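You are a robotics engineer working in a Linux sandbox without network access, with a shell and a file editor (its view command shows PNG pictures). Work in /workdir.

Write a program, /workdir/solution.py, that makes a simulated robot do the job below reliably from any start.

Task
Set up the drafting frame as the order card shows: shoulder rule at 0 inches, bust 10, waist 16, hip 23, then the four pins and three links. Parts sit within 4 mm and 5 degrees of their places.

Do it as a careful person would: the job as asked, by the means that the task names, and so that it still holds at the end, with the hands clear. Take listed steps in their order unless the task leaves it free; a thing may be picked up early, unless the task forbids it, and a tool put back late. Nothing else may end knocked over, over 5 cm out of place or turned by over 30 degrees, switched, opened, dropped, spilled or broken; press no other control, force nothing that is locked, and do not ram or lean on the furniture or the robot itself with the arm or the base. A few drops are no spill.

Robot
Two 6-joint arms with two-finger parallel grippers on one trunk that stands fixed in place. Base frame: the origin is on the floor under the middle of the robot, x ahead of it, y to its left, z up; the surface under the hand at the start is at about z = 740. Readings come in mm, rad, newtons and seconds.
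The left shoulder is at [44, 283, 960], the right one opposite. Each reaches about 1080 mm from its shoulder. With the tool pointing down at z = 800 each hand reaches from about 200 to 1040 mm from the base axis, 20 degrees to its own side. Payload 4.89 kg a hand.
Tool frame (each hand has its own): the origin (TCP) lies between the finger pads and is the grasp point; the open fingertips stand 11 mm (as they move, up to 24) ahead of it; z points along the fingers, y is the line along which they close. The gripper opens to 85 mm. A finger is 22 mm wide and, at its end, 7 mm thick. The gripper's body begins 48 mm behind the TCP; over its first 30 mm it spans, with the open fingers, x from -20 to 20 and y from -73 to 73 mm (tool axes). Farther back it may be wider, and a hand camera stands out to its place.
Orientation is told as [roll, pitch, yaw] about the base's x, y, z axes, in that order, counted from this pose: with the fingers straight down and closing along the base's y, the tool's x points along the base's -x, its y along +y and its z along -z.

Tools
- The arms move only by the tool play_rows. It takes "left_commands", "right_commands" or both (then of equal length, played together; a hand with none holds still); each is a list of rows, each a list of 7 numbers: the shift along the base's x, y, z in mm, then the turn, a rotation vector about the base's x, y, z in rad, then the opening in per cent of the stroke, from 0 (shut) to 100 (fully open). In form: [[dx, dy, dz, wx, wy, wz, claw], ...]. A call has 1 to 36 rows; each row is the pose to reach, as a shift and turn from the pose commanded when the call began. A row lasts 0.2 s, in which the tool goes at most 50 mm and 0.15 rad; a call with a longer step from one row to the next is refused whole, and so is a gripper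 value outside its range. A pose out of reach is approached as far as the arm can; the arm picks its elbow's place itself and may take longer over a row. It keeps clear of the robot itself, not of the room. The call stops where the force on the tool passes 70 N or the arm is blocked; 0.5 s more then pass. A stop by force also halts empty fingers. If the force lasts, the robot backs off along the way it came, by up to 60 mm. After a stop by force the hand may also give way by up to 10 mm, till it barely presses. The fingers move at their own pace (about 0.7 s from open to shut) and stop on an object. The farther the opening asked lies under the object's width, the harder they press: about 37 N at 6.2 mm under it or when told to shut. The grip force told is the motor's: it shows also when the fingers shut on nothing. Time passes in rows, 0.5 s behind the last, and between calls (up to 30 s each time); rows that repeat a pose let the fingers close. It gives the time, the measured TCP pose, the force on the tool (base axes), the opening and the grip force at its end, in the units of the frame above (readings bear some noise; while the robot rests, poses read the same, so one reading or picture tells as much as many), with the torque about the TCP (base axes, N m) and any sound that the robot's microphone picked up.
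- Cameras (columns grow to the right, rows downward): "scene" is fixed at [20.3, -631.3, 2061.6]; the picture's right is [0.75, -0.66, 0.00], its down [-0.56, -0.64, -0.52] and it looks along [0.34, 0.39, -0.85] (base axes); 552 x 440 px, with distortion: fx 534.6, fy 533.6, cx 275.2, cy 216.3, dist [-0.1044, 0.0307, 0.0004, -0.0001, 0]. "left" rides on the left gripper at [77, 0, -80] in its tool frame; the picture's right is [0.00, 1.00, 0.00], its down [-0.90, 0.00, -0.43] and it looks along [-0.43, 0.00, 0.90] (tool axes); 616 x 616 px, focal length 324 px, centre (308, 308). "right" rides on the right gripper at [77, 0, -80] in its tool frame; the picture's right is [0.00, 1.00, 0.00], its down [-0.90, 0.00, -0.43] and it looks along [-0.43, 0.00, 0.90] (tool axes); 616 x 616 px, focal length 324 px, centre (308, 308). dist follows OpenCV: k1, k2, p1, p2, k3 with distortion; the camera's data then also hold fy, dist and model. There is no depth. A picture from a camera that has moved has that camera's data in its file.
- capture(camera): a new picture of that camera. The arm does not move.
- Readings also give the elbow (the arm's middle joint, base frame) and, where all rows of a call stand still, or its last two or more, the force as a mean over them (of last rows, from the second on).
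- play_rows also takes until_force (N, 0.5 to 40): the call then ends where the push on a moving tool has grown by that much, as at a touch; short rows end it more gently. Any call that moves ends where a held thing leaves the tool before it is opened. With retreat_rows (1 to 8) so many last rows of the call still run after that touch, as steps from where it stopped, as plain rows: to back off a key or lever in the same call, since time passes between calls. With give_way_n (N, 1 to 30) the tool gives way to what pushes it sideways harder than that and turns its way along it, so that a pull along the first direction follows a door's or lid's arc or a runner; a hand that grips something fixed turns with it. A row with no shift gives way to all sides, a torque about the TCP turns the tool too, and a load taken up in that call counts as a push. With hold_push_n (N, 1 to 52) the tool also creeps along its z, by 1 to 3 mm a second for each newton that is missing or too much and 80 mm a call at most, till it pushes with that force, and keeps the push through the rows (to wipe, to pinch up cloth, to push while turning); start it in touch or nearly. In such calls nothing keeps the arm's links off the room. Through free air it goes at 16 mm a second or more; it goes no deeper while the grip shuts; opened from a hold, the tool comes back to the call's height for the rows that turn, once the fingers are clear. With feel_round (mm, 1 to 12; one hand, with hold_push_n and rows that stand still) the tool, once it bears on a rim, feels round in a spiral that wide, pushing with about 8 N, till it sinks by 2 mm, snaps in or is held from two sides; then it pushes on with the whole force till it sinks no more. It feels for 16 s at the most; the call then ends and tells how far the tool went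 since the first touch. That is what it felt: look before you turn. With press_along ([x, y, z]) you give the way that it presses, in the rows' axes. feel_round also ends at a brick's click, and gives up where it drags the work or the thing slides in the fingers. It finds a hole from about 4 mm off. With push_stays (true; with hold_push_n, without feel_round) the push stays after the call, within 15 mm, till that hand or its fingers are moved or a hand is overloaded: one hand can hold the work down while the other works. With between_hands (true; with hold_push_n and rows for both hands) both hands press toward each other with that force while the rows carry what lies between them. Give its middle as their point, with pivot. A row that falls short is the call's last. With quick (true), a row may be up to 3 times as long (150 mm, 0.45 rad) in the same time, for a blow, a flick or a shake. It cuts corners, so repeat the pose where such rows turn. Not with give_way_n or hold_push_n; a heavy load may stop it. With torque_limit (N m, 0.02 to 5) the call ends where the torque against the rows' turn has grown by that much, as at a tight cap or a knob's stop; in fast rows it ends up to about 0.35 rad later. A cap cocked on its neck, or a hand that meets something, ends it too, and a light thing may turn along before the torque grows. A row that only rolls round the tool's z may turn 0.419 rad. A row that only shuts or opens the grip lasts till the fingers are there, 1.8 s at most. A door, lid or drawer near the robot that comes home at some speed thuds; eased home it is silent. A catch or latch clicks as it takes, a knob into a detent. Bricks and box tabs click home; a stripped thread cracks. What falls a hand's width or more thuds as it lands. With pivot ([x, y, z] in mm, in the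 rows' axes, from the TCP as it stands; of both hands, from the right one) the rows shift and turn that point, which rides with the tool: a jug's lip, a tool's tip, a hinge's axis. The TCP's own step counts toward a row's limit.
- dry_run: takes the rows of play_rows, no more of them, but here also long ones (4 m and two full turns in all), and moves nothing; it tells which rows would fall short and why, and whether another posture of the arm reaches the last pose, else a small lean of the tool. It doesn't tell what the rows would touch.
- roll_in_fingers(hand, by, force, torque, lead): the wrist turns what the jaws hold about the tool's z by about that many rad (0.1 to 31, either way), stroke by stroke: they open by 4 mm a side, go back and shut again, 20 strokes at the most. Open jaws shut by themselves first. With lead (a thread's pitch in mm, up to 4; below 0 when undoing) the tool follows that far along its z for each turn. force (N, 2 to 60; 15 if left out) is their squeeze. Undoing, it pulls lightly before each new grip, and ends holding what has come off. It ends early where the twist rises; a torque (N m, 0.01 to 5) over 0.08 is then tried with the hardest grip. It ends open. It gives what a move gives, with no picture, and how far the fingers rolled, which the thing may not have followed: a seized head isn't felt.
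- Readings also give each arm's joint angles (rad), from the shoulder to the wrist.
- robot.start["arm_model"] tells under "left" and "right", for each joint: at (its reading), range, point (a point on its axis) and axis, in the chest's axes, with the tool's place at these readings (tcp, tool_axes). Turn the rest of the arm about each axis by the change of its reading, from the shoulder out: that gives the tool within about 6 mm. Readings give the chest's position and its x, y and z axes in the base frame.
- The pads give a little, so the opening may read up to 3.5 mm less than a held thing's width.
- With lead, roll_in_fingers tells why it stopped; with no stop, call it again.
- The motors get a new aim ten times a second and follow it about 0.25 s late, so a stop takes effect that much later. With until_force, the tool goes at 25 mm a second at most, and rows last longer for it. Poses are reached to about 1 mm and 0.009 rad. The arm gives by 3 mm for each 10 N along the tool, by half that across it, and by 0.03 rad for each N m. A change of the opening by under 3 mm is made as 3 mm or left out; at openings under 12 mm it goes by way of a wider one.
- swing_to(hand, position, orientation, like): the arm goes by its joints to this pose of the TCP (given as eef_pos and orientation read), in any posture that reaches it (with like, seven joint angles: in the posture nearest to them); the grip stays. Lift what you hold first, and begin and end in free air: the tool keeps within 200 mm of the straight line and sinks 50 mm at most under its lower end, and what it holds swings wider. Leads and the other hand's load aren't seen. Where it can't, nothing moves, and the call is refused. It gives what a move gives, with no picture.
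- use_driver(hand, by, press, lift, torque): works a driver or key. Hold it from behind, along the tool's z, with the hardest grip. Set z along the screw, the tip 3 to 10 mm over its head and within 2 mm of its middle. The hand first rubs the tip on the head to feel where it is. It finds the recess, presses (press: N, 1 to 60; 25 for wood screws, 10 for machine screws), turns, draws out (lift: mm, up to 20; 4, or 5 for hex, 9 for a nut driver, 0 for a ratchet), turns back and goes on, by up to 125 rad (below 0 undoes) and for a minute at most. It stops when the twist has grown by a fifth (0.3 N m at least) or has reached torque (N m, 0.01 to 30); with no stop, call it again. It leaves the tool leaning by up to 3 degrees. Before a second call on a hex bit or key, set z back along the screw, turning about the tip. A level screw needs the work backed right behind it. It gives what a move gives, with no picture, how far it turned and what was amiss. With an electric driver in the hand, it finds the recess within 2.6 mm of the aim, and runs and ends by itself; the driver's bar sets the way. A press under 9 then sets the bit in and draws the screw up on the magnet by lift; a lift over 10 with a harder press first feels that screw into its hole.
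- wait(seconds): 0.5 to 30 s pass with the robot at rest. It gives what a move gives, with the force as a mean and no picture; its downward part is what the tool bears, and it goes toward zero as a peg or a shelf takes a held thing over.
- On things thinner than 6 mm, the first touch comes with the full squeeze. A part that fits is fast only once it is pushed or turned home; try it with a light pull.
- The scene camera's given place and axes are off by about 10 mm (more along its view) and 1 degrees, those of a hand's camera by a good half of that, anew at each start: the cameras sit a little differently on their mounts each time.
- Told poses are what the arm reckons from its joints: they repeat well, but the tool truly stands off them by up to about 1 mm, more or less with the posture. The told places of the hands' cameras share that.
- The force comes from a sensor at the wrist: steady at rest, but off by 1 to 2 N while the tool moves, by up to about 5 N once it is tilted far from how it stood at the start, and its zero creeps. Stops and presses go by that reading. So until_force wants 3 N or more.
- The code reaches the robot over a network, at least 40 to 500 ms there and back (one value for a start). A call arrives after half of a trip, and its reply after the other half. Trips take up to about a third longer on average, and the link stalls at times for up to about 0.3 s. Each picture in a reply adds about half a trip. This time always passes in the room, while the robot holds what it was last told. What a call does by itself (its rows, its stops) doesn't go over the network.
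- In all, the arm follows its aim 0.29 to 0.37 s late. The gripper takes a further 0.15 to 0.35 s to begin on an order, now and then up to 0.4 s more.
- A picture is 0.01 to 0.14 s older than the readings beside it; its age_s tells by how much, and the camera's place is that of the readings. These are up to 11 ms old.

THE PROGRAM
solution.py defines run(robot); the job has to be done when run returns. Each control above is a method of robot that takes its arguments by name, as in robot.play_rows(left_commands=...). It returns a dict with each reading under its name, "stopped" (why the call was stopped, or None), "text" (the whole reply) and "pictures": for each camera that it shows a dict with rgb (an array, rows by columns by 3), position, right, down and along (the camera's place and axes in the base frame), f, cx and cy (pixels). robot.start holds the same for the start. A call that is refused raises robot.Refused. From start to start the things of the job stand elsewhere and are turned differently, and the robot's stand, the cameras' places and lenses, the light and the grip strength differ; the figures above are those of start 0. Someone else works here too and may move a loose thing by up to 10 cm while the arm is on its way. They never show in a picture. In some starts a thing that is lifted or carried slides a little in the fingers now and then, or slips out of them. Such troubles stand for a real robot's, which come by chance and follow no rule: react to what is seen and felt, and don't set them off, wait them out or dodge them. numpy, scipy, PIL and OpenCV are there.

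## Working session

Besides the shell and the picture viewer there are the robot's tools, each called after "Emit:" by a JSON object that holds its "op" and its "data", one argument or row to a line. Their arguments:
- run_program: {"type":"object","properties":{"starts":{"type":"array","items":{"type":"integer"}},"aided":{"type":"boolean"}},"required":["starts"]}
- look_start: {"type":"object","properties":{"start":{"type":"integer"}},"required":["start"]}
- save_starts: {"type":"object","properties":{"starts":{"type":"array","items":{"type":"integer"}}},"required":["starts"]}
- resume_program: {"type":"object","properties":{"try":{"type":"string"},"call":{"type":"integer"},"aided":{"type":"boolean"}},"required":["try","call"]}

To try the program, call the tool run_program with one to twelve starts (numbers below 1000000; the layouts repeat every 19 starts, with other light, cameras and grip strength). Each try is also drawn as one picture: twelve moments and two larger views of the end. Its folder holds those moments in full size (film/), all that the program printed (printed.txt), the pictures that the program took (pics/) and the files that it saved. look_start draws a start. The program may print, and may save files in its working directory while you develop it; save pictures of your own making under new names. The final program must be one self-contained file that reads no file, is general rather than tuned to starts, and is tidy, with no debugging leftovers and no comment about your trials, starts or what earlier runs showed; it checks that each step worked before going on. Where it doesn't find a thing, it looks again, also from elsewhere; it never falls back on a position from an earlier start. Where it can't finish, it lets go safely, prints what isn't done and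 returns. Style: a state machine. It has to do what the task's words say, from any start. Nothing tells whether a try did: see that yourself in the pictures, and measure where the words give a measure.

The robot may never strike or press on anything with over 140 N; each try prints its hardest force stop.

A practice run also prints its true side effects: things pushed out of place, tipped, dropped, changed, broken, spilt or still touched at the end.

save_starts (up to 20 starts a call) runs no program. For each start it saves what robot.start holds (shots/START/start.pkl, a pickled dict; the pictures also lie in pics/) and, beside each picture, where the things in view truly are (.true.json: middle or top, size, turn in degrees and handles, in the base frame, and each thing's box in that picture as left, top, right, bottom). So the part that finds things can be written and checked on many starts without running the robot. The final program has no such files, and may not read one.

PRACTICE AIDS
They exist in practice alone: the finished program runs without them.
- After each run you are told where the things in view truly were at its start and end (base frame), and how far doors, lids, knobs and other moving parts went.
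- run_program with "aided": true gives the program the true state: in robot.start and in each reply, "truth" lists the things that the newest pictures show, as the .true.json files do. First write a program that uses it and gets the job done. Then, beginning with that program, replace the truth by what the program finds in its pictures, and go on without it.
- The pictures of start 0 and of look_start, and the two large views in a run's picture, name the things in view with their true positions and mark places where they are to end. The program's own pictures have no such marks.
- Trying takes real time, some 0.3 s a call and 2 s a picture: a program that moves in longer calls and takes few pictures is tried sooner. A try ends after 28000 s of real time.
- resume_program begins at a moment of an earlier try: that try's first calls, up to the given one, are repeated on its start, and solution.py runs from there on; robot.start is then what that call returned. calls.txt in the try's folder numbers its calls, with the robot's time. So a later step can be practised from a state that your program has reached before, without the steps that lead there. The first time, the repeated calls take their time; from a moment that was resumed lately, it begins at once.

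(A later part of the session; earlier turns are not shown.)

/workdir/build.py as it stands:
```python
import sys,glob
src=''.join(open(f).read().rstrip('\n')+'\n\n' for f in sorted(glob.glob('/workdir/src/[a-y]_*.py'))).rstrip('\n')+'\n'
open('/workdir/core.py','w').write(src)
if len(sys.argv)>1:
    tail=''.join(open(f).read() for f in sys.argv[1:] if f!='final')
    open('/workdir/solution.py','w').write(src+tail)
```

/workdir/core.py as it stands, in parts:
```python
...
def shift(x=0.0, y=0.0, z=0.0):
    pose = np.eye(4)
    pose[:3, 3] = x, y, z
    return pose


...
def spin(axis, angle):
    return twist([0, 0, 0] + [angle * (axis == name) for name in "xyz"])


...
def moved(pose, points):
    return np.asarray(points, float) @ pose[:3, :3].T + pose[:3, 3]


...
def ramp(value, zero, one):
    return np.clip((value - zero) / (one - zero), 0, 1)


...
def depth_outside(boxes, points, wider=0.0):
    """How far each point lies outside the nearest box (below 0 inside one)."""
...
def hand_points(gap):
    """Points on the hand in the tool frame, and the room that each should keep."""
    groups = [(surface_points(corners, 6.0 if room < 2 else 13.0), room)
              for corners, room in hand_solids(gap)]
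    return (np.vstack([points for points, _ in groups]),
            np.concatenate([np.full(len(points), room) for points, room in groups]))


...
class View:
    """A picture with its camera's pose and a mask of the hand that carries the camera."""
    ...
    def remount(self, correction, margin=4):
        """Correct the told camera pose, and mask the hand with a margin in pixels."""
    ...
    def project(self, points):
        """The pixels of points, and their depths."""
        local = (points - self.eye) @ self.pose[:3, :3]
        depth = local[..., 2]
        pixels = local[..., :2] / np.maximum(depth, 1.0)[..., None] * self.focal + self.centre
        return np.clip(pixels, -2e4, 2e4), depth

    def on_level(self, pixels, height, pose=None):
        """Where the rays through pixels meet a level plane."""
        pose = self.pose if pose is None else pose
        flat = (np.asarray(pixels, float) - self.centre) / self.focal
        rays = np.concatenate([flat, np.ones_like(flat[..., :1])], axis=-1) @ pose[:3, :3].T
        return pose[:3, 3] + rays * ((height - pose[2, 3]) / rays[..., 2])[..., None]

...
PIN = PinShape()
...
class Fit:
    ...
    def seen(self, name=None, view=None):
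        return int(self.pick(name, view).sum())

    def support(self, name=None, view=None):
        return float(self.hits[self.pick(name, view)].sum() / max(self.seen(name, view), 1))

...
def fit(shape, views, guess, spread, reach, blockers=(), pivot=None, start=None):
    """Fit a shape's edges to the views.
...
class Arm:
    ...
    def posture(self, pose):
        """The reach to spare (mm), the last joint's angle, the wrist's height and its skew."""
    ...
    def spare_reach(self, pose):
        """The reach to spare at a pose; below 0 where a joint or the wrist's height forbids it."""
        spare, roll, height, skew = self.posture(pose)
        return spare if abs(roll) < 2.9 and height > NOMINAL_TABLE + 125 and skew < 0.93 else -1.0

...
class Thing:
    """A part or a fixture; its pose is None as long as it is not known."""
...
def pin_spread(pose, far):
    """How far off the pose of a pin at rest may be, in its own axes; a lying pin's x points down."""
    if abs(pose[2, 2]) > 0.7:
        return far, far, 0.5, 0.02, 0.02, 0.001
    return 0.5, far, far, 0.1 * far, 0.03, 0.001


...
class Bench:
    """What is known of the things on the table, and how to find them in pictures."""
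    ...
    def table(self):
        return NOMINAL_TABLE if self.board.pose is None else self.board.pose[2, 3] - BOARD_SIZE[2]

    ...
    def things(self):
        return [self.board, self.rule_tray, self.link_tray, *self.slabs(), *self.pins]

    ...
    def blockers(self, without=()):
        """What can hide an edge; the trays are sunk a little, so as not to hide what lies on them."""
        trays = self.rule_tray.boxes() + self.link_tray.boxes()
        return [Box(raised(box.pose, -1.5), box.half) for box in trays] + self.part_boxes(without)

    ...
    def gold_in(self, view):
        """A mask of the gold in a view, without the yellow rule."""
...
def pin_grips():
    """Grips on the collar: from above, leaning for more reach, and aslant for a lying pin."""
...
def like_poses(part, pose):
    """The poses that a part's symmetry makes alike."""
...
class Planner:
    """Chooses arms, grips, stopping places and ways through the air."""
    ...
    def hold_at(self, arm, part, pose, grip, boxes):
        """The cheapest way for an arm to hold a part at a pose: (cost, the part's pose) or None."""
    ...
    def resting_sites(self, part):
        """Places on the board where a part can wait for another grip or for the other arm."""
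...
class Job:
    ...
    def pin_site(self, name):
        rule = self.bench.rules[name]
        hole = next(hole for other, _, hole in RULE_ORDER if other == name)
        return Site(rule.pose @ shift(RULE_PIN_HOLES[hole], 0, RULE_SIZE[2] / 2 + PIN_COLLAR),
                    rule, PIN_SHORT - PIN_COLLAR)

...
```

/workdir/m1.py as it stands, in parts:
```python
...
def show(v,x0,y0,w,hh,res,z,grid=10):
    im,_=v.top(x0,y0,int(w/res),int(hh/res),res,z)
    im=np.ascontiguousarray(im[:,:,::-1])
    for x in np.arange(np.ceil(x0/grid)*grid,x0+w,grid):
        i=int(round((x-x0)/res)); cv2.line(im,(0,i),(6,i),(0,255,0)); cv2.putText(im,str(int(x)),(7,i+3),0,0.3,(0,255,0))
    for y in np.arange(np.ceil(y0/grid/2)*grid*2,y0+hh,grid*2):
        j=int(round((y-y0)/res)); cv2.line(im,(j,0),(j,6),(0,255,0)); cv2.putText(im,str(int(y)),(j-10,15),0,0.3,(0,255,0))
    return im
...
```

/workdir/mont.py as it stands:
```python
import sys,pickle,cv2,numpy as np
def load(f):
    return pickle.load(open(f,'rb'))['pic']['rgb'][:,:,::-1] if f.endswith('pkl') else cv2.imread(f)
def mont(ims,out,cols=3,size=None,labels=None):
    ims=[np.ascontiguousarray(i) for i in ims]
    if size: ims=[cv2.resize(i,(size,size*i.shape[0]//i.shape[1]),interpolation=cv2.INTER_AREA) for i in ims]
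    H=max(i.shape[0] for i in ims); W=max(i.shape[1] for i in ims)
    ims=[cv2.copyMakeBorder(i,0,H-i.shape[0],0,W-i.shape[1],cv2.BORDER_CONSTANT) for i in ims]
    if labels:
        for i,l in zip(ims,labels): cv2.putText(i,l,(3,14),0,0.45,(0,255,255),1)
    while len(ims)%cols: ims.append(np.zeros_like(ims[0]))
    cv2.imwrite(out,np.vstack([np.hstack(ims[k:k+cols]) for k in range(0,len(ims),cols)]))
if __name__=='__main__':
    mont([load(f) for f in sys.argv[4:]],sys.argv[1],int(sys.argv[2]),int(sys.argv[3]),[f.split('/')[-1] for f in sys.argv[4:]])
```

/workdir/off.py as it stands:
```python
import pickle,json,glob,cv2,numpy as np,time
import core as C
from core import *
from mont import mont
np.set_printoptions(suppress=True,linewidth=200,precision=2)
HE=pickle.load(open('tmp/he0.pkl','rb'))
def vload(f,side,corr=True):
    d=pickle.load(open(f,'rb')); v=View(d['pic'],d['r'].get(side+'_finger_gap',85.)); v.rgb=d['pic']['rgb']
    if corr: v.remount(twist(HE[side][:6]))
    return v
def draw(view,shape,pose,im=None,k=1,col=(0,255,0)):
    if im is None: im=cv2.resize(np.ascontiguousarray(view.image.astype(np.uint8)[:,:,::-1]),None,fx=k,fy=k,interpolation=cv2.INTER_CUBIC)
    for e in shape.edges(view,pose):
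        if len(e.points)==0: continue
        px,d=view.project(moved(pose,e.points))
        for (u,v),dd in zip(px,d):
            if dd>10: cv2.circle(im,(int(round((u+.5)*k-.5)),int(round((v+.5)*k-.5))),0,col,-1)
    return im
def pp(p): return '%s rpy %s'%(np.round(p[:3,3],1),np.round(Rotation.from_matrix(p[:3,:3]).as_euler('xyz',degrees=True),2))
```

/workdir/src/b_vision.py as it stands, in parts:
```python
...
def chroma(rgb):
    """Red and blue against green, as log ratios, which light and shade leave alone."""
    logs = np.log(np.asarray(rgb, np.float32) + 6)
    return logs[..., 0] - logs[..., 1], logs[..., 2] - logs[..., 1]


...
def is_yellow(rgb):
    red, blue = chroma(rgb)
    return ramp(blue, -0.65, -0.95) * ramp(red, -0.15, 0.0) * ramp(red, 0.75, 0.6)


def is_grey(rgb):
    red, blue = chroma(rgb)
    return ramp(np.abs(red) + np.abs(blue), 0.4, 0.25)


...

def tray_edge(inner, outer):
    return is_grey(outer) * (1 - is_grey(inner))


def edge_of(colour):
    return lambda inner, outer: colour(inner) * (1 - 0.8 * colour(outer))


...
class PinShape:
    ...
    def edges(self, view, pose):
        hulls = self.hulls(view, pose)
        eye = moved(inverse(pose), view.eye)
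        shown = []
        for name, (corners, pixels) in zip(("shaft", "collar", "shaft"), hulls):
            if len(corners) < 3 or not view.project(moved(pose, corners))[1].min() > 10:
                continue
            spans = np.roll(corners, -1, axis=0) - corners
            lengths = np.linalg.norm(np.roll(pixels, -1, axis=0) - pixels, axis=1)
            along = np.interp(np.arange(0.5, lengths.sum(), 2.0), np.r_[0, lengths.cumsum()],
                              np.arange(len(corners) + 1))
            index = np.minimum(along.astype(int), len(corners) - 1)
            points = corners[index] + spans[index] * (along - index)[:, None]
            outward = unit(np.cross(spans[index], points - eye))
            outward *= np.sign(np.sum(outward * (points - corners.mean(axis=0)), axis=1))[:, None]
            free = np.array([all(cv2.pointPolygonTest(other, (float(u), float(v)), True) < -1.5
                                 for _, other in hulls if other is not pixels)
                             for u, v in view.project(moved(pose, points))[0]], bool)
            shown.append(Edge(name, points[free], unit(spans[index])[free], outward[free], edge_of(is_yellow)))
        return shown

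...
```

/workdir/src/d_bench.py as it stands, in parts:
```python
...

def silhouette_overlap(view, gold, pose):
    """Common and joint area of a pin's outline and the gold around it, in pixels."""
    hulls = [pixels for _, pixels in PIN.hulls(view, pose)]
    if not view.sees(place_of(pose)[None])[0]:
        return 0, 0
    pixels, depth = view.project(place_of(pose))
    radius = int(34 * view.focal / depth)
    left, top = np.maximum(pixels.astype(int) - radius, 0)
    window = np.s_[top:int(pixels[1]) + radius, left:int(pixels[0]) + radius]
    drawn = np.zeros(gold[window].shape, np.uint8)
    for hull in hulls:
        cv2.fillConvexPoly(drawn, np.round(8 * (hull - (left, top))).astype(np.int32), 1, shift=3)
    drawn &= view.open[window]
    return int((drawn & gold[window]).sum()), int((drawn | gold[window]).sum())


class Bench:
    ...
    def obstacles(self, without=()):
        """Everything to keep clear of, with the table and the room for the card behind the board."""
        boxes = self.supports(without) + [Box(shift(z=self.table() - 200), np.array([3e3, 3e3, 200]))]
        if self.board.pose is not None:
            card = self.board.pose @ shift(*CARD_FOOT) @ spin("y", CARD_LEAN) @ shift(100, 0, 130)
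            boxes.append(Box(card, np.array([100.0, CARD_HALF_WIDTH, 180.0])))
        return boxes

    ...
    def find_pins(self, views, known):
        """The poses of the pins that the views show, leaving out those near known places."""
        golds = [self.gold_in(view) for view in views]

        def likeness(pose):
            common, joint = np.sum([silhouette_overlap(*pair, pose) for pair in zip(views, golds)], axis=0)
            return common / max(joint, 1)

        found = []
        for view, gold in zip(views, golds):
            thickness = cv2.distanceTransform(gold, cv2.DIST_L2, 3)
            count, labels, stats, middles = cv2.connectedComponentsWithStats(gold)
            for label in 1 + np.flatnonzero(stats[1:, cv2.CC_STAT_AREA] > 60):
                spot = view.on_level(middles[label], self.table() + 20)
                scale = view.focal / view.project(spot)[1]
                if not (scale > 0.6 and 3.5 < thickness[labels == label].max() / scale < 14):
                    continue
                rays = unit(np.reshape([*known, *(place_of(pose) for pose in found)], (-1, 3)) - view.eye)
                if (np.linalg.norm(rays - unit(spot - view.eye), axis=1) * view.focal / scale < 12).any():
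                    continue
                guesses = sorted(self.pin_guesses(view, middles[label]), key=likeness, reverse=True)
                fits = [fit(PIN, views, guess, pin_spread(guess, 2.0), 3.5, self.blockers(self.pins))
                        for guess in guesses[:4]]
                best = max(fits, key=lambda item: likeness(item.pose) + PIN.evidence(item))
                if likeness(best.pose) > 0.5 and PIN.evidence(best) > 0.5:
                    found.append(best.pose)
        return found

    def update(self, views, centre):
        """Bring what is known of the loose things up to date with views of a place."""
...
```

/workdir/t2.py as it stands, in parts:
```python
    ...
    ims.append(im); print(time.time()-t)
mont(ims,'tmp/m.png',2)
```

```bash
cd /workdir && cat >> off.py <<'E'
def rload(run,n):
    if not run.startswith('runs'): run=sorted(glob.glob('runs/%s*'%run))[0]
    d=pickle.load(open('%s/v%03d.pkl'%(run,n),'rb')); pic=dict(d['pic']); pic['rgb']=cv2.imdecode(pic['jpg'],1)
    v=View(pic,d['gap']); v.told=d['told']; v.remount(d['corr']); v.d=d; v.rgb=pic['rgb']
    B=Bench(); named={t.name:t for t in B.things()}
    for name,pose,placed in d['things']:
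        if name=='pin': t=Thing('pin','pin',PIN); B.pins.append(t)
        else: t=named[name]
        t.pose,t.placed=pose,placed
    v.B=B
    return v
def shape_of(B,name): return PIN if name=='pin' else next(t.shape for t in B.things() if t.name==name)
E
cat > show.py <<'E'
# show.py run cols size n1 n2 ... ; env RAW=1 no overlay; CROP=x,y,w
import sys,os
from off import *
ims=[]
for n in sys.argv[4:]:
    run=sys.argv[1]
    if ':' in n: run,n=n.split(':')
    v=rload(run,int(n)); k=2
    im=cv2.resize(np.ascontiguousarray(v.rgb[:,:,::-1]),None,fx=k,fy=k,interpolation=cv2.INTER_CUBIC)
    if not os.environ.get('RAW'):
        ov=np.zeros_like(im)
        for t in v.B.things():
            if t.pose is not None: draw(v,t.shape,t.pose,ov,k=k,col=(1,255,1))
        if v.d['held'] is not None: draw(v,shape_of(v.B,v.d['part']),v.d['tool']@v.d['held'],ov,k=k,col=(255,255,1))
        if not os.environ.get('CROP'): ov=cv2.dilate(ov,np.ones((2,2),np.uint8))
        im[ov.any(-1)]=ov[ov.any(-1)]
        e=cv2.morphologyEx(cv2.resize(v.open,None,fx=k,fy=k),cv2.MORPH_GRADIENT,np.ones((2,2),np.uint8))>0
        im[e]=(0,0,200)
    if os.environ.get('CROP'):
        x,y,w=map(int,os.environ['CROP'].split(',')); im=cv2.resize(im[k*y:k*(y+w),k*x:k*(x+w)],(int(sys.argv[3]),)*2,interpolation=cv2.INTER_CUBIC)
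    else: im=cv2.resize(im,(int(sys.argv[3]),)*2,interpolation=cv2.INTER_AREA)
    cv2.putText(im,'%s %s %s %s'%(run,n,v.d['state'],v.d['step']),(3,14),0,.45,(0,255,255),1)
    ims.append(im)
mont(ims,'tmp/m.png',int(sys.argv[2]))
E
grep -n -A28 "^PLAN shoulder pin" runs/005_start0/printed.txt | head -75 | cut -c1-220; python3 show.py 005 3 560 44 45 46 47 48 84
```

```text
184:PLAN shoulder pin t=169
185-    plan 0.6s pin cost 5.8 right grip [-5.6  0.  22.2] r[180.  26. 180.] gap 24 pick [ 436.4 -492.1  755.6] r[   0.8    0.2 -180. ] place [696.  334.5 770.7] r[ 0.  0. 44.] entry 9.0
186-APPROACH shoulder pin t=169
187-   [view 44 right]
188-    refit pin [ 437.1 -492.3  755.2] r[ 0.  -0.8  0. ] collar:32/0.72 shaft:34/1.00 TRUE [435.0, -492.0, 761.0] turn -38.0 tilt 0
189-GRASP shoulder pin t=179
190-    play n=1  -> None t=181 tcp [ 457.9 -492.3  811.4] err [-0.6  0.1 -0.5] [ 1. -2. -1.] F [ 0.4 -0.2  0.6] gap 23.8
191-    play n=11 {'until_force': 6} -> None t=184 tcp [ 442.7 -492.7  777.4] err [ 0.3 -0.3 -0.1] [ 1. -2. -1.] F [0.5 0.2 1.1] gap 23.8
192-    play n=2  -> None t=185 tcp [ 442.7 -492.7  777.5] err [ 0.3 -0.3  0. ] [ 1. -2. -1.] F [0.2 0.1 0.5] gap 16.0
193-    play n=5  -> None t=187 tcp [ 442.5 -492.6  803. ] err [ 0.1 -0.2 -0.5] [ 1. -2. -1.] F [ 0.2  0.1 -0.2] gap 16.0
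194-   [view 45 right]
195-    held  [ 9.9 -0.  -4.6] r[ 0.3 -3.9  0. ] | world [ 427.4 -492.4  776. ] r[  0.2  -3.  180. ] | collar:13/0.69 shaft:61/0.51 16 TRUE [435.0, -492.0, 787.0] turn -38.0 tilt 0
196-CARRY shoulder pin t=187
197-ALIGN shoulder pin t=198
198-   [view 46 right]
199-    held EXC [ 9.9 -0.  -4.6] r[ 0.3 -3.9  0. ] | world [695.3 334.4 789.2] r[-0.1  0.1 43.9] | collar:24/0.46 shaft:13/0.23 16 TRUE [690.0, 329.0, 800.0] turn -174.0 tilt 3
200-shoulder pin: the part cannot be made out in the hand
201-RECOVER shoulder pin t=198
202-    play n=21 {'until_force': 5} -> stopped in row 7 (right hand): the force on the tool changed by as much as was asked; the commanded pose now lies on the row's line, as far along as the tool got t=200 tcp [685.8 3
203-FIND shoulder pin t=203
204-   [view 47 left]
205-   [view 48 left]
206-    update 0.3s
207-       board [608.4  43.5 754. ] r[ 0.   0.  -1.2]  TRUE [609.0, 44.0, 754.0] turn -91.0 tilt 0
208-       rule tray [609.1 528.4 746.1] r[0.  0.  6.7]  TRUE [609.0, 529.0, 746.0] turn -83.0 tilt 0
209-       link tray [ 598.9 -403.5  748.1] r[ 0.   0.  -0.1]  TRUE [600.0, -403.0, 748.0] turn -90.0 tilt 0
210-       long link [ 599.  -325.5  760.4] r[-0.1  0.  -0.1]  TRUE [600.0, -325.0, 760.0] turn 0.0 tilt 0
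211-       medium link [ 598.8 -425.5  760.1] r[-0.   0.  -0.1]  TRUE [600.0, -425.0, 760.0] turn 0.0 tilt 0
212-       short link [ 598.8 -375.5  760.4] r[ 0.   0.  -0.1]  TRUE [600.0, -375.0, 760.0] turn 0.0 tilt 0
--
214:PLAN shoulder pin t=214
215-    plan 0.0s pin None
216-shoulder pin: there is no way to take it to its place
217-RECOVER shoulder pin t=214
218-FIND shoulder pin t=216
219-   [view 49 right]
220-   [view 50 right]
221-    update 0.4s
222-       board [608.6  44.  755.2] r[ 0.  0. -1.]  TRUE [609.0, 44.0, 754.0] turn -91.0 tilt 0
223-       rule tray [607.4 528.8 747.3] r[0.  0.  6.9]  TRUE [609.0, 529.0, 746.0] turn -83.0 tilt 0
224-       link tray [ 600.7 -403.4  749.2] r[0. 0. 0.]  TRUE [600.0, -403.0, 748.0] turn -90.0 tilt 0
225-       long link [ 600.6 -324.7  761.4] r[-0.   0.   0.2]  TRUE [600.0, -325.0, 760.0] turn 0.0 tilt 0
226-       medium link [ 600.6 -425.2  761.6] r[-0.   0.   0.1]  TRUE [600.0, -425.0, 760.0] turn 0.0 tilt 0
227-       short link [ 600.7 -375.1  761.5] r[0.  0.  0.1]  TRUE [600.0, -375.0, 760.0] turn 0.0 tilt 0
228-       pin [ 660.7 -471.   762.7] r[ 0.2 -0.6  0. ] [-0.01 -0.    1.  ] TRUE [660.0, -471.0, 768.0] turn 90.0 tilt 0
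229:PLAN shoulder pin t=224
230-    plan 0.2s pin cost 4.5 right grip [ 9.8  0.  21.8] r[180. -35. 180.] gap 32 pick [ 660.7 -471.   762.7] r[  0.4  -0.5 -15. ] place [696.  334.5 770.7] r[   0.    0. -106.] entry 9.0
231-APPROACH shoulder pin t=224
232-   [view 51 right]
233-    refit pin [ 655.7 -467.6  762.6] r[ 0.2 -0.6  0. ] collar:47/0.11 TRUE [660.0, -471.0, 768.0] turn 90.0 tilt 0
234-shoulder pin: it is no longer where it was
235-RECOVER shoulder pin t=226
236-FIND shoulder pin t=228
237-   [view 52 right]
238-   [view 53 right]
239-    update 0.5s
240-       board [608.6  44.  755.2] r[ 0.  0. -1.]  TRUE [609.0, 44.0, 754.0] turn -91.0 tilt 0
241-       rule tray [607.4 528.8 747.3] r[0.  0.  6.9]  TRUE [609.0, 529.0, 746.0] turn -83.0 tilt 0
242-       link tray [ 600.7 -402.9  749.2] r[0.  0.  0.2]  TRUE [600.0, -403.0, 748.0] turn -90.0 tilt 0
243-       long link [ 600.4 -324.8  761.2] r[-0.  -0.1  0.1]  TRUE [600.0, -325.0, 760.0] turn 0.0 tilt 0
244-       medium link [ 600.6 -425.   761.2] r[ 0.  -0.   0.1]  TRUE [600.0, -425.0, 760.0] turn 0.0 tilt 0
245-       short link [ 600.5 -375.2  761.6] r[-0.  -0.   0.1]  TRUE [600.0, -375.0, 760.0] turn 0.0 tilt 0
246-       pin [ 520.4 -539.3  749. ] r[ -0.4  89.  -89.6] [ 0.01 -1.    0.02] TRUE [520.0, -547.0, 748.0] turn -179.0 tilt 90
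247-       pin [ 574.8 -509.9  755.6] r[-0.1  0.4 -0. ] [0.01 0.   1.  ] TRUE [574.0, -510.0, 761.0] turn 103.0 tilt 0
248:PLAN shoulder pin t=232
249-    plan 0.5s pin cost 4.6 right grip [ 9.8  0.  21.8] r[180. -35. 180.] gap 32 pick [ 574.8 -509.9  755.6] r[ -0.4  -0.1 -90. ] place [696.  334.5 770.7] r[   0.    0. -106.] entry 9.0
250-APPROACH shoulder pin t=232
251-   [view 54 right]
252-    refit pin [ 575.9 -504.8  755.6] r[-0.1  0.4 -0. ] collar:47/0.06 TRUE [574.0, -510.0, 761.0] turn 103.0 tilt 0
253-shoulder pin: it is no longer where it was
254-RECOVER shoulder pin t=236
255-FIND shoulder pin t=238
256-   [view 55 right]
257-   [view 56 right]
258-    update 0.5s
```

View /workdir/tmp/m.png

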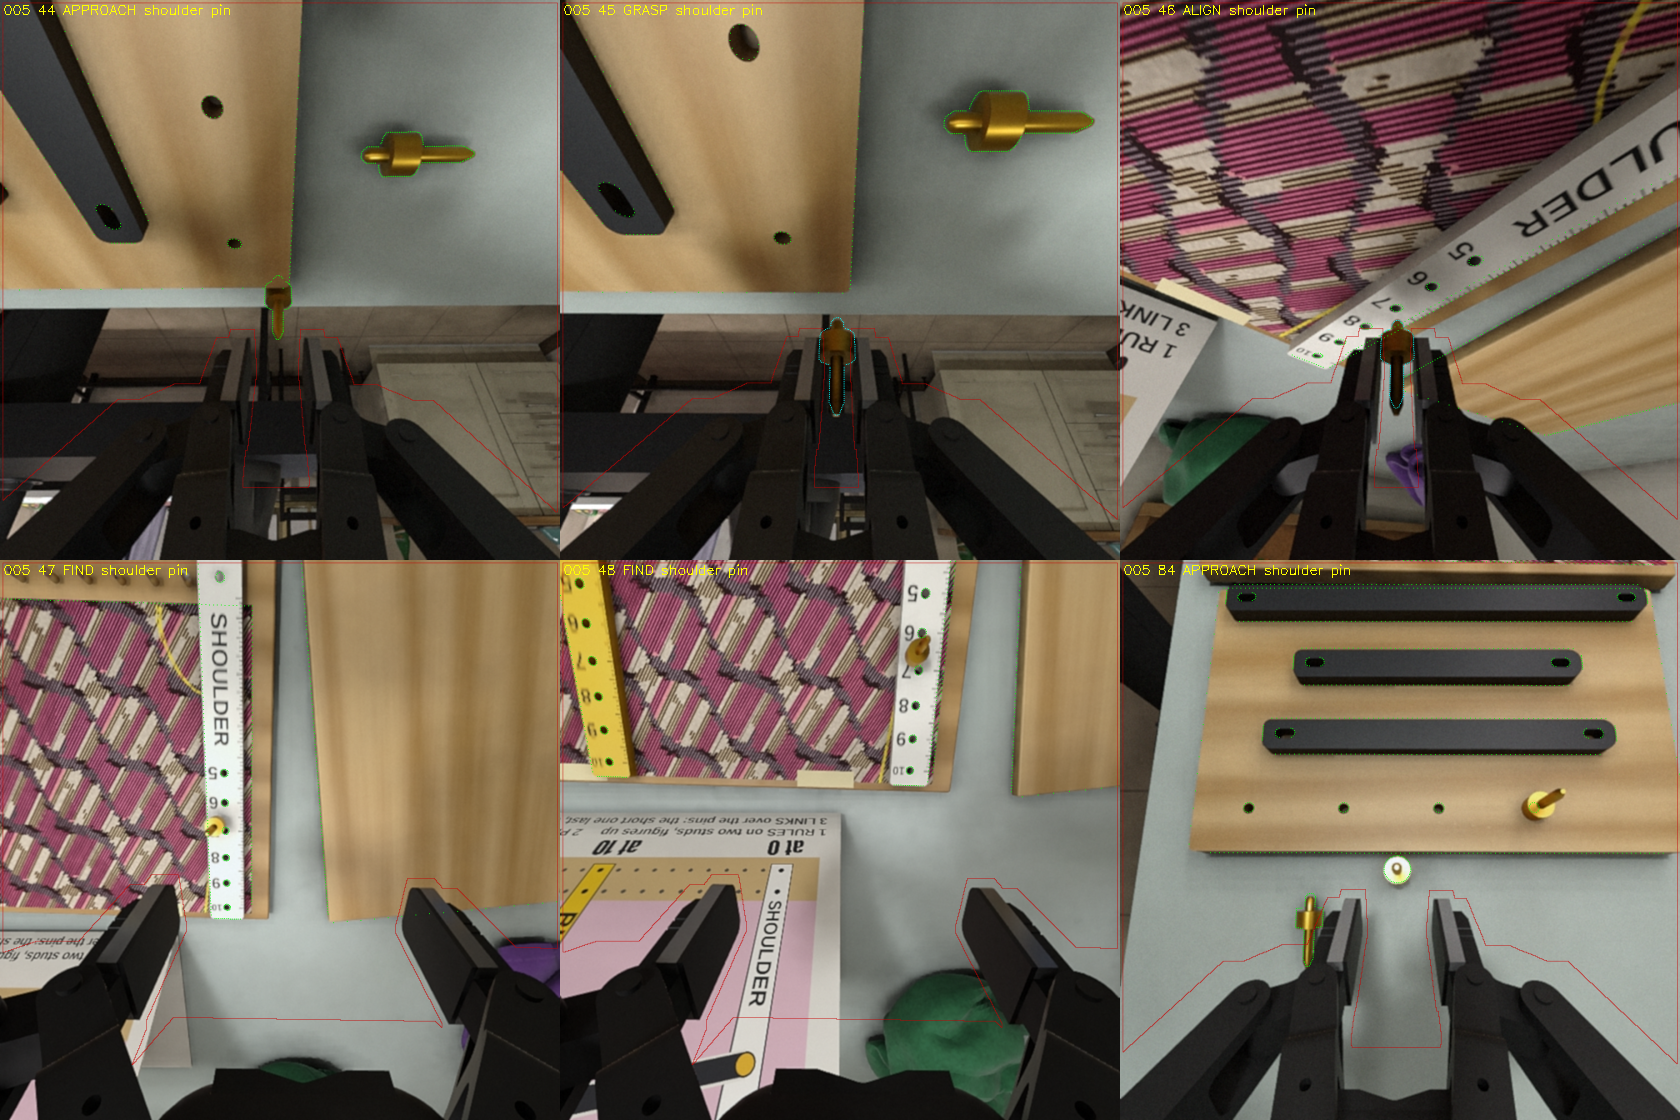

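```bash
cd /workdir && sed -n 213,214p runs/005_start0/printed.txt | cut -c1-200; grep -n "^       pin" runs/005_start0/printed.txt | head -12 | cut -c1-150;  CROP=246,330,150 python3 show.py 005 2 750 45 46
```

```text
       pin [ 518.1 -539.6  747.7] r[ 10.8  89.3 -78.6] [ 0.01 -1.    0.01] TRUE [520.0, -547.0, 748.0] turn -179.0 tilt 90
PLAN shoulder pin t=214
182:       pin [ 436.4 -492.1  755.6] r[-0.8 -0.2  0. ] [-0.    0.01  1.  ] TRUE [435.0, -492.0, 761.0] turn -38.0 tilt 0
183:       pin [ 520.6 -539.6  748.8] r[ 10.8  89.3 -78.4] [ 0.01 -1.    0.01] TRUE [520.0, -547.0, 748.0] turn -179.0 tilt 90
213:       pin [ 518.1 -539.6  747.7] r[ 10.8  89.3 -78.6] [ 0.01 -1.    0.01] TRUE [520.0, -547.0, 748.0] turn -179.0 tilt 90
228:       pin [ 660.7 -471.   762.7] r[ 0.2 -0.6  0. ] [-0.01 -0.    1.  ] TRUE [660.0, -471.0, 768.0] turn 90.0 tilt 0
246:       pin [ 520.4 -539.3  749. ] r[ -0.4  89.  -89.6] [ 0.01 -1.    0.02] TRUE [520.0, -547.0, 748.0] turn -179.0 tilt 90
247:       pin [ 574.8 -509.9  755.6] r[-0.1  0.4 -0. ] [0.01 0.   1.  ] TRUE [574.0, -510.0, 761.0] turn 103.0 tilt 0
274:       pin [ 520.4 -539.4  748.9] r[ -11.4   89.4 -101.1] [ 0.   -1.    0.01] TRUE [520.0, -547.0, 748.0] turn -179.0 tilt 90
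289:       pin [ 660.6 -470.8  762.5] r[ 0.3 -0.7  0.1] [-0.01 -0.    1.  ] TRUE [660.0, -471.0, 768.0] turn 90.0 tilt 0
307:       pin [ 520.8 -539.1  749. ] r[ -0.3  88.9 -89.7] [ 0.01 -1.    0.02] TRUE [520.0, -547.0, 748.0] turn -179.0 tilt 90
308:       pin [ 574.9 -509.9  755.5] r[-0.4  0.7 -0. ] [0.01 0.01 1.  ] TRUE [574.0, -510.0, 761.0] turn 103.0 tilt 0
335:       pin [ 520.2 -539.7  748.9] r[ -0.5  89.  -89.5] [ 0.02 -1.    0.02] TRUE [520.0, -547.0, 748.0] turn -179.0 tilt 90
350:       pin [ 660.7 -471.   762.6] r[ 0.2 -0.7  0.1] [-0.01 -0.    1.  ] TRUE [660.0, -471.0, 768.0] turn 90.0 tilt 0
```

View /workdir/tmp/m.png

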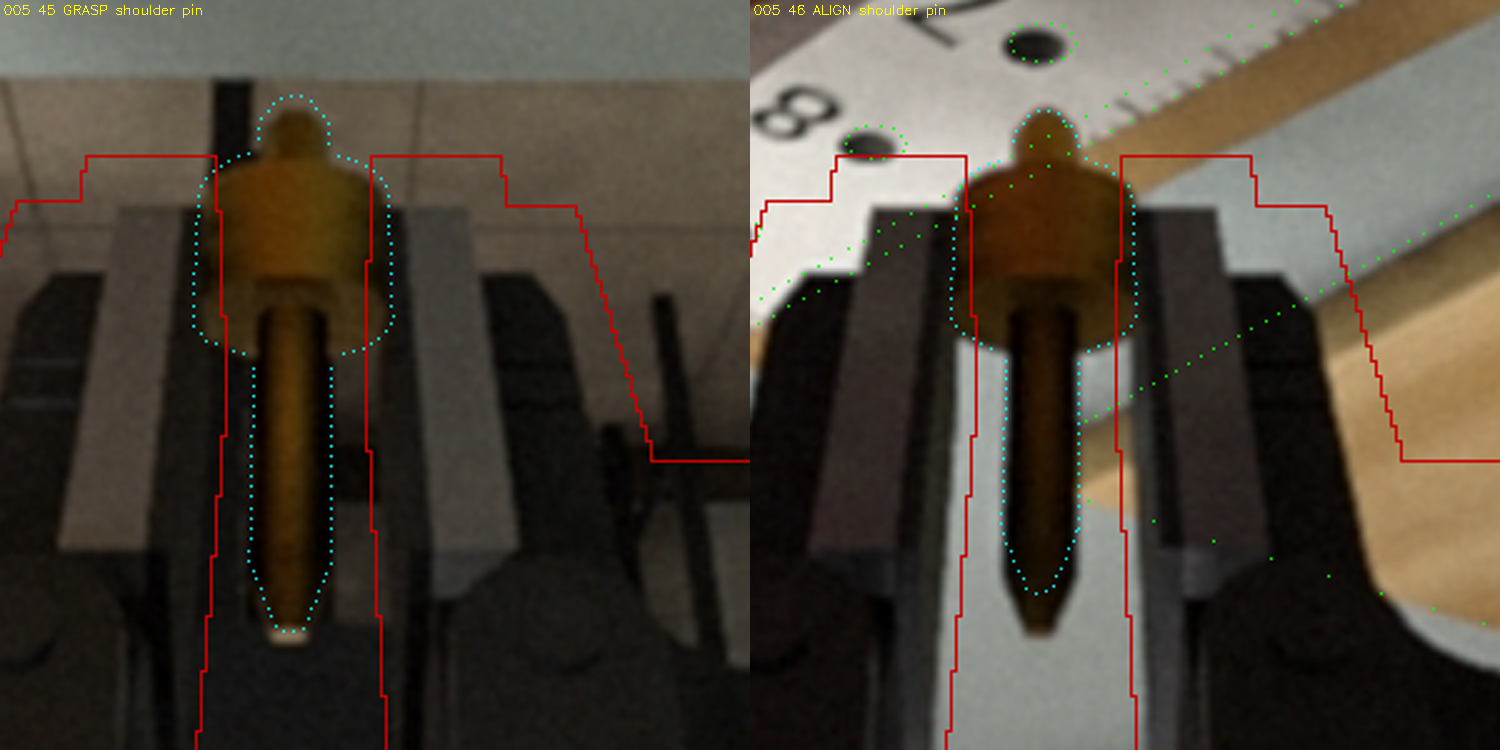

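```bash
cd /workdir && python3 - <<'E'
p='/workdir/src/b_vision.py'; s=open(p).read()
s=s.replace('''def tray_edge(''','''def pin_edge(inner, outer):
    """Brass looks yellow, but nearly black in the hand's shade and white where it glares."""
    shade = ramp((outer.max(axis=-1) + 10) / (inner.max(axis=-1) + 10), 1.3, 2.2) * (inner[..., 0] > inner[..., 2])
    return np.maximum(is_yellow(inner) * (1 - 0.7 * is_yellow(outer)),
                      0.6 * np.maximum(shade, is_glare(inner) * (1 - is_glare(outer))))


def tray_edge(''')
s=s.replace('''def is_grey(rgb):''','''def is_glare(rgb):
    return ramp(np.minimum(rgb[..., 0], rgb[..., 1]), 215, 240) * (rgb[..., 0] >= rgb[..., 2])


def is_grey(rgb):''')
s=s.replace("outward[free], edge_of(is_yellow)))","outward[free], pin_edge))")
open(p,'w').write(s)
E
python3 build.py; cat > t4.py <<'E'
from off import *
import sys
ims=[]
for n in (42,43,49,50):
    v=rload('005',n)
    g=v.B.gold_in(v)
    im=v.rgb[:,:,::-1].copy(); 
    ims.append(im[100:500,100:500]); im=im//3; im[g>0]=(0,255,255); im[is_glare(v.image)>.5]=(255,0,0); ims.append(im[100:500,100:500])
mont(ims,'tmp/m.png',4)
E
python3 t4.py
```

```text
(no output)
```

View /workdir/tmp/m.png

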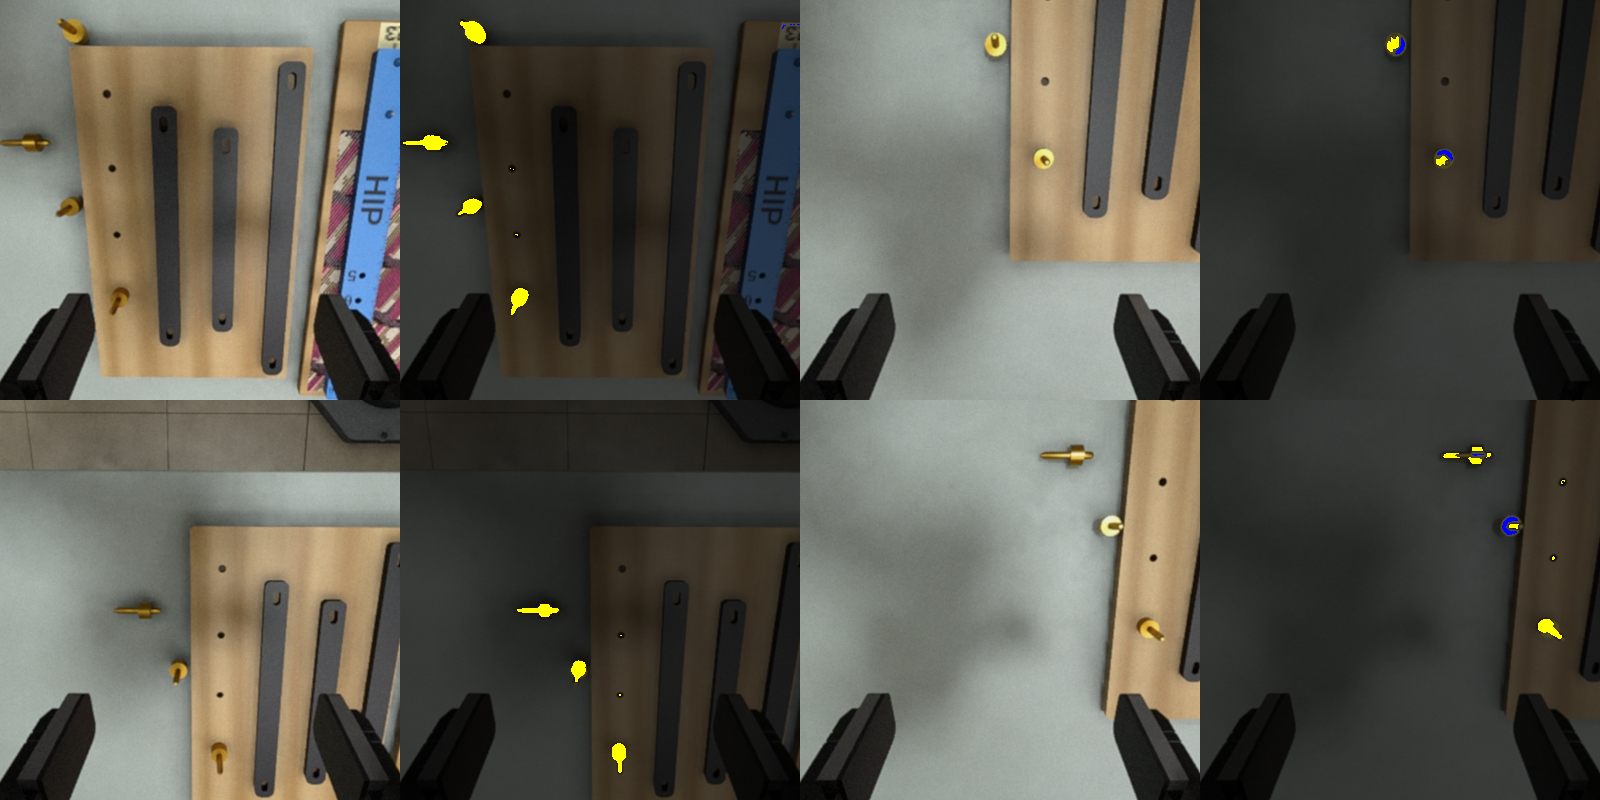

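```bash
cd /workdir && python3 - <<'E'
p='/workdir/src/b_vision.py'; s=open(p).read()
s=s.replace('''    return ramp(np.minimum(rgb[..., 0], rgb[..., 1]), 215, 240) * (rgb[..., 0] >= rgb[..., 2])
''','''    """Bright, and white or pale yellow."""
    red, blue = chroma(rgb)
    return ramp(rgb[..., 1], 170, 200) * ramp(red, 0.16, 0.11) * ramp(red - blue, -0.02, 0.0)
''')
open(p,'w').write(s)
p='/workdir/src/d_bench.py'; s=open(p).read()
s=s.replace('''def silhouette_overlap(view, gold, pose):
    """Common and joint area of a pin's outline and the gold around it, in pixels."""''','''def silhouette_overlap(view, gold, counted, pose):
    """Common and joint area of a pin's outline and the gold around it, in the counted pixels."""''')
s=s.replace("    drawn &= view.open[window]\n","    drawn &= counted[window] | gold[window]\n")
s=s.replace('''        golds = [self.gold_in(view) for view in views]
''','''        golds = [self.gold_in(view) for view in views]
        counted = [view.open & (is_glare(view.image) < 0.5) for view in views]
''')
s=s.replace("silhouette_overlap(*pair, pose) for pair in zip(views, golds)]","silhouette_overlap(*each, pose) for each in zip(views, golds, counted)]")
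open(p,'w').write(s)
E
python3 build.py; cat > t4.py <<'E'
from off import *
import sys,re
run=sys.argv[1]
txt=open(sorted(glob.glob('runs/%s*'%run))[0]+'/printed.txt').read()
for m in re.finditer(r'\[view (\d+) \w+\]\n   \[view (\d+) \w+\]\n    update',txt):
    vs=[rload(run,int(n)) for n in m.groups()]
    B=vs[0].B; B.pins=[p for p in B.pins if p.placed]
    c=(vs[0].eye+vs[1].eye)/2
    B.update(vs,c)
    print(m.groups(),[(np.round(p.pose[:3,3]).tolist(),round(p.pose[2,2],1)) for p in B.pins])
E
python3 t4.py 005; cat > t5.py <<'E'
from off import *
class R: pass
r=R(); r.start=pickle.load(open('shots/0/start.pkl','rb'))
v=rload('005',51); B=v.B
J=Job(r); P=Planner(B,J.arms); J.bench=B
pin=Thing('pin','pin',PIN,shift(520,-539.5,749)@spin('z',-np.pi/2)@spin('y',np.pi/2)); B.pins=[pin]
goal=J.pin_site('shoulder'); boxes=B.obstacles([pin]); arm=J.arms['right']
g=pin_grips()[-2]; print(pp(g.pose))
for like in like_poses(pin,pin.pose):
    t=like@g.pose; print(pp(t),arm.posture(t),arm.spare_reach(t))
    pts,room=hand_points(32); d=depth_outside(boxes,moved(t,pts))-room; print(d.min(),pts[d.argmin()])
for s in P.resting_sites(pin)[:6]:
    print(pp(s.pose),P.hold_at(arm,pin,s.pose,g,boxes))
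    for like in like_poses(pin,s.pose)[::4]:
        t=like@g.pose;pts,room=hand_points(32); d=depth_outside(boxes,moved(t,pts))-room; print('   ',np.round(arm.posture(t),2),round(d.min(),1),pts[d.argmin()])
E
python3 t5.py | head -30
```

```text
('18', '19') []
('42', '43') [([436.0, -492.0, 756.0], np.float64(1.0)), ([521.0, -540.0, 749.0], np.float64(0.0)), ([575.0, -510.0, 755.0], np.float64(1.0)), ([661.0, -471.0, 763.0], np.float64(1.0))]
('47', '48') [([690.0, 328.0, 779.0], np.float64(1.0))]
('49', '50') [([661.0, -471.0, 763.0], np.float64(1.0))]
('52', '53') [([520.0, -540.0, 749.0], np.float64(0.0)), ([575.0, -510.0, 756.0], np.float64(1.0)), ([661.0, -471.0, 763.0], np.float64(1.0))]
('55', '56') [([661.0, -471.0, 763.0], np.float64(1.0))]
('57', '58') [([520.0, -540.0, 749.0], np.float64(0.0)), ([575.0, -510.0, 755.0], np.float64(1.0)), ([661.0, -471.0, 762.0], np.float64(1.0))]
('59', '60') [([661.0, -471.0, 762.0], np.float64(1.0))]
('62', '63') [([521.0, -540.0, 749.0], np.float64(0.0)), ([575.0, -510.0, 756.0], np.float64(1.0)), ([661.0, -471.0, 763.0], np.float64(1.0))]
('65', '66') [([520.0, -541.0, 749.0], np.float64(0.0)), ([661.0, -471.0, 763.0], np.float64(1.0))]
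('67', '68') [([520.0, -540.0, 749.0], np.float64(0.0)), ([575.0, -510.0, 755.0], np.float64(1.0)), ([661.0, -471.0, 763.0], np.float64(1.0))]
('69', '70') [([661.0, -471.0, 763.0], np.float64(1.0))]
('72', '73') [([520.0, -539.0, 749.0], np.float64(0.0)), ([575.0, -510.0, 755.0], np.float64(1.0)), ([661.0, -471.0, 763.0], np.float64(1.0))]
('75', '76') [([661.0, -471.0, 763.0], np.float64(1.0))]
('77', '78') [([520.0, -540.0, 749.0], np.float64(0.0)), ([575.0, -510.0, 755.0], np.float64(1.0)), ([661.0, -471.0, 763.0], np.float64(1.0))]
('79', '80') [([661.0, -471.0, 762.0], np.float64(1.0))]
('82', '83') [([520.0, -540.0, 749.0], np.float64(0.0)), ([575.0, -510.0, 755.0], np.float64(1.0)), ([661.0, -471.0, 763.0], np.float64(1.0))]
[19.3  0.  13.5] rpy [180. -60. 180.]
[ 520.  -553.   729.7] rpy [ -0. -30. -90.] (np.float64(93.38903302749645), np.float64(0.7366598821732625), np.float64(557.1163478297182), np.float64(0.36162426594985014)) -1.0
-204.86260747251288 [ -28.67  -17.07 -201.33]
[ 520.  -553.   768.3] rpy [180.  30. -90.] (np.float64(168.8378392220851), np.float64(2.4049327714165307), np.float64(1015.0151286685744), np.float64(0.3616242659498501)) 168.8378392220851
0.6465495745887437 [11.  16.  23.3]
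[ 480.8 -471.4  762.7] rpy [0.   0.   0.04] None
    [230.23   0.15 983.01   0.24] -2.9 [-11.   16.   23.3]
    [214.27   0.69 964.26   0.74] -2.9 [-11.   16.   23.3]
    [ 15.54   2.38 834.55   0.77] -2.9 [-11.   16.   23.3]
    [-99.96  -2.48 829.06   0.73] -2.9 [-11.   16.   23.3]
    [ 45.32  -0.73 961.65   0.76] -2.9 [-11.   16.   23.3]
    [272.97  -0.2  982.24   0.32] -2.9 [-11.   16.   23.3]
[ 540.8 -471.4  762.7] rpy [0.   0.   0.04] None
    [168.99   0.13 983.17   0.22] -2.9 [-11.   16.   23.3]
    [273.81   0.69 964.11   0.74] -2.9 [-11.   16.   23.3]
    [ 69.38   2.39 834.07   0.76] -2.9 [-11.   16.   23.3]
    [-38.56  -2.71 818.71   0.59] -2.9 [-11.   16.   23.3]
    [ 88.75  -0.89 951.56   0.8 ] -2.9 [-11.   16.   23.3]
    [238.86  -0.23 981.62   0.37] -2.9 [-11.   16.   23.3]
[ 600.8 -471.4  762.7] rpy [0.   0.   0.04] None
    [107.97   0.12 983.29   0.21] -2.9 [-11.   16.   23.3]
    [233.55   0.69 963.99   0.74] -2.9 [-11.   16.   23.3]
    [125.02   2.39 833.74   0.76] -2.9 [-11.   16.   23.3]
    [ 20.74  -2.81 815.29   0.49] -2.9 [-11.   16.   23.3]
    [135.95  -1.05 940.62   0.83] -2.9 [-11.   16.   23.3]
    [183.03  -0.26 981.     0.41] -2.9 [-11.   16.   23.3]
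[ 660.8 -471.3  762.7] rpy [0.   0.   0.04] None
    [ 47.1    0.11 983.38   0.19] -2.9 [-11.   16.   23.3]
    [173.86   0.69 963.9    0.74] -2.9 [-11.   16.   23.3]
    [181.78   2.4  833.48   0.76] -2.9 [-11.   16.   23.3]
```

```bash
cd /workdir && cat > t6.py <<'E'
from off import *
vs=[rload('005',n) for n in (49,50)]; B=vs[0].B; B.pins=[]
golds=[B.gold_in(v) for v in vs]; counted=[v.open&(is_glare(v.image)<.5) for v in vs]
ims=[]
for P in (shift(520,-540,749)@spin('z',-np.pi/2)@spin('y',np.pi/2),shift(575,-510,755.5)):
    F=fit(PIN,vs,P,pin_spread(P,2),3.5,B.blockers())
    print(pp(F.pose),[silhouette_overlap(*e,F.pose) for e in zip(vs,golds,counted)],[(str(n),F.seen(n,i),round(F.support(n,i),2)) for n in np.unique(F.names) for i in (0,1)])
    for v,g in zip(vs,golds):
        k=6; im=draw(v,PIN,F.pose,k=k,col=(255,0,0)); c=(v.project(moved(P,[0,0,7]))[0]*k)
        ims.append(cv2.getRectSubPix(im,(400,400),(float(c[0]),float(c[1]))))
v=vs[0]; gold=golds[0]
thickness = cv2.distanceTransform(gold, cv2.DIST_L2, 3)
count, labels, stats, middles = cv2.connectedComponentsWithStats(gold)
for label in 1 + np.flatnonzero(stats[1:, cv2.CC_STAT_AREA] > 60):
    spot = v.on_level(middles[label], B.table() + 20); scale = v.focal / v.project(spot)[1]
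    print(spot,scale,thickness[labels == label].max() / scale)
mont(ims,'tmp/m.png',4)
E
python3 t6.py
```

```text
[ 520.2 -540.8  748.9] rpy [ -0.38  88.98 -89.65] [(281, 520), (194, 646)] [('collar', 20, 0.5), ('collar', 26, 0.81), ('shaft', 34, 0.59), ('shaft', 38, 0.68)]
[ 574.7 -509.8  755.6] rpy [ 0.02 -0.73 -0.  ] [(216, 368), (38, 196)] [('collar', 26, 0.96), ('collar', 29, 0.59), ('shaft', 6, 0.67), ('shaft', 0, 0.0)]
[ 517.04 -541.75  761.16] 1.1515908203013596 5.805013225991281
[ 573.08 -509.65  761.16] 1.093896843755077 6.753104665092733
[ 664.95 -471.    761.16] 1.0108668448176414 6.613136019893404
```

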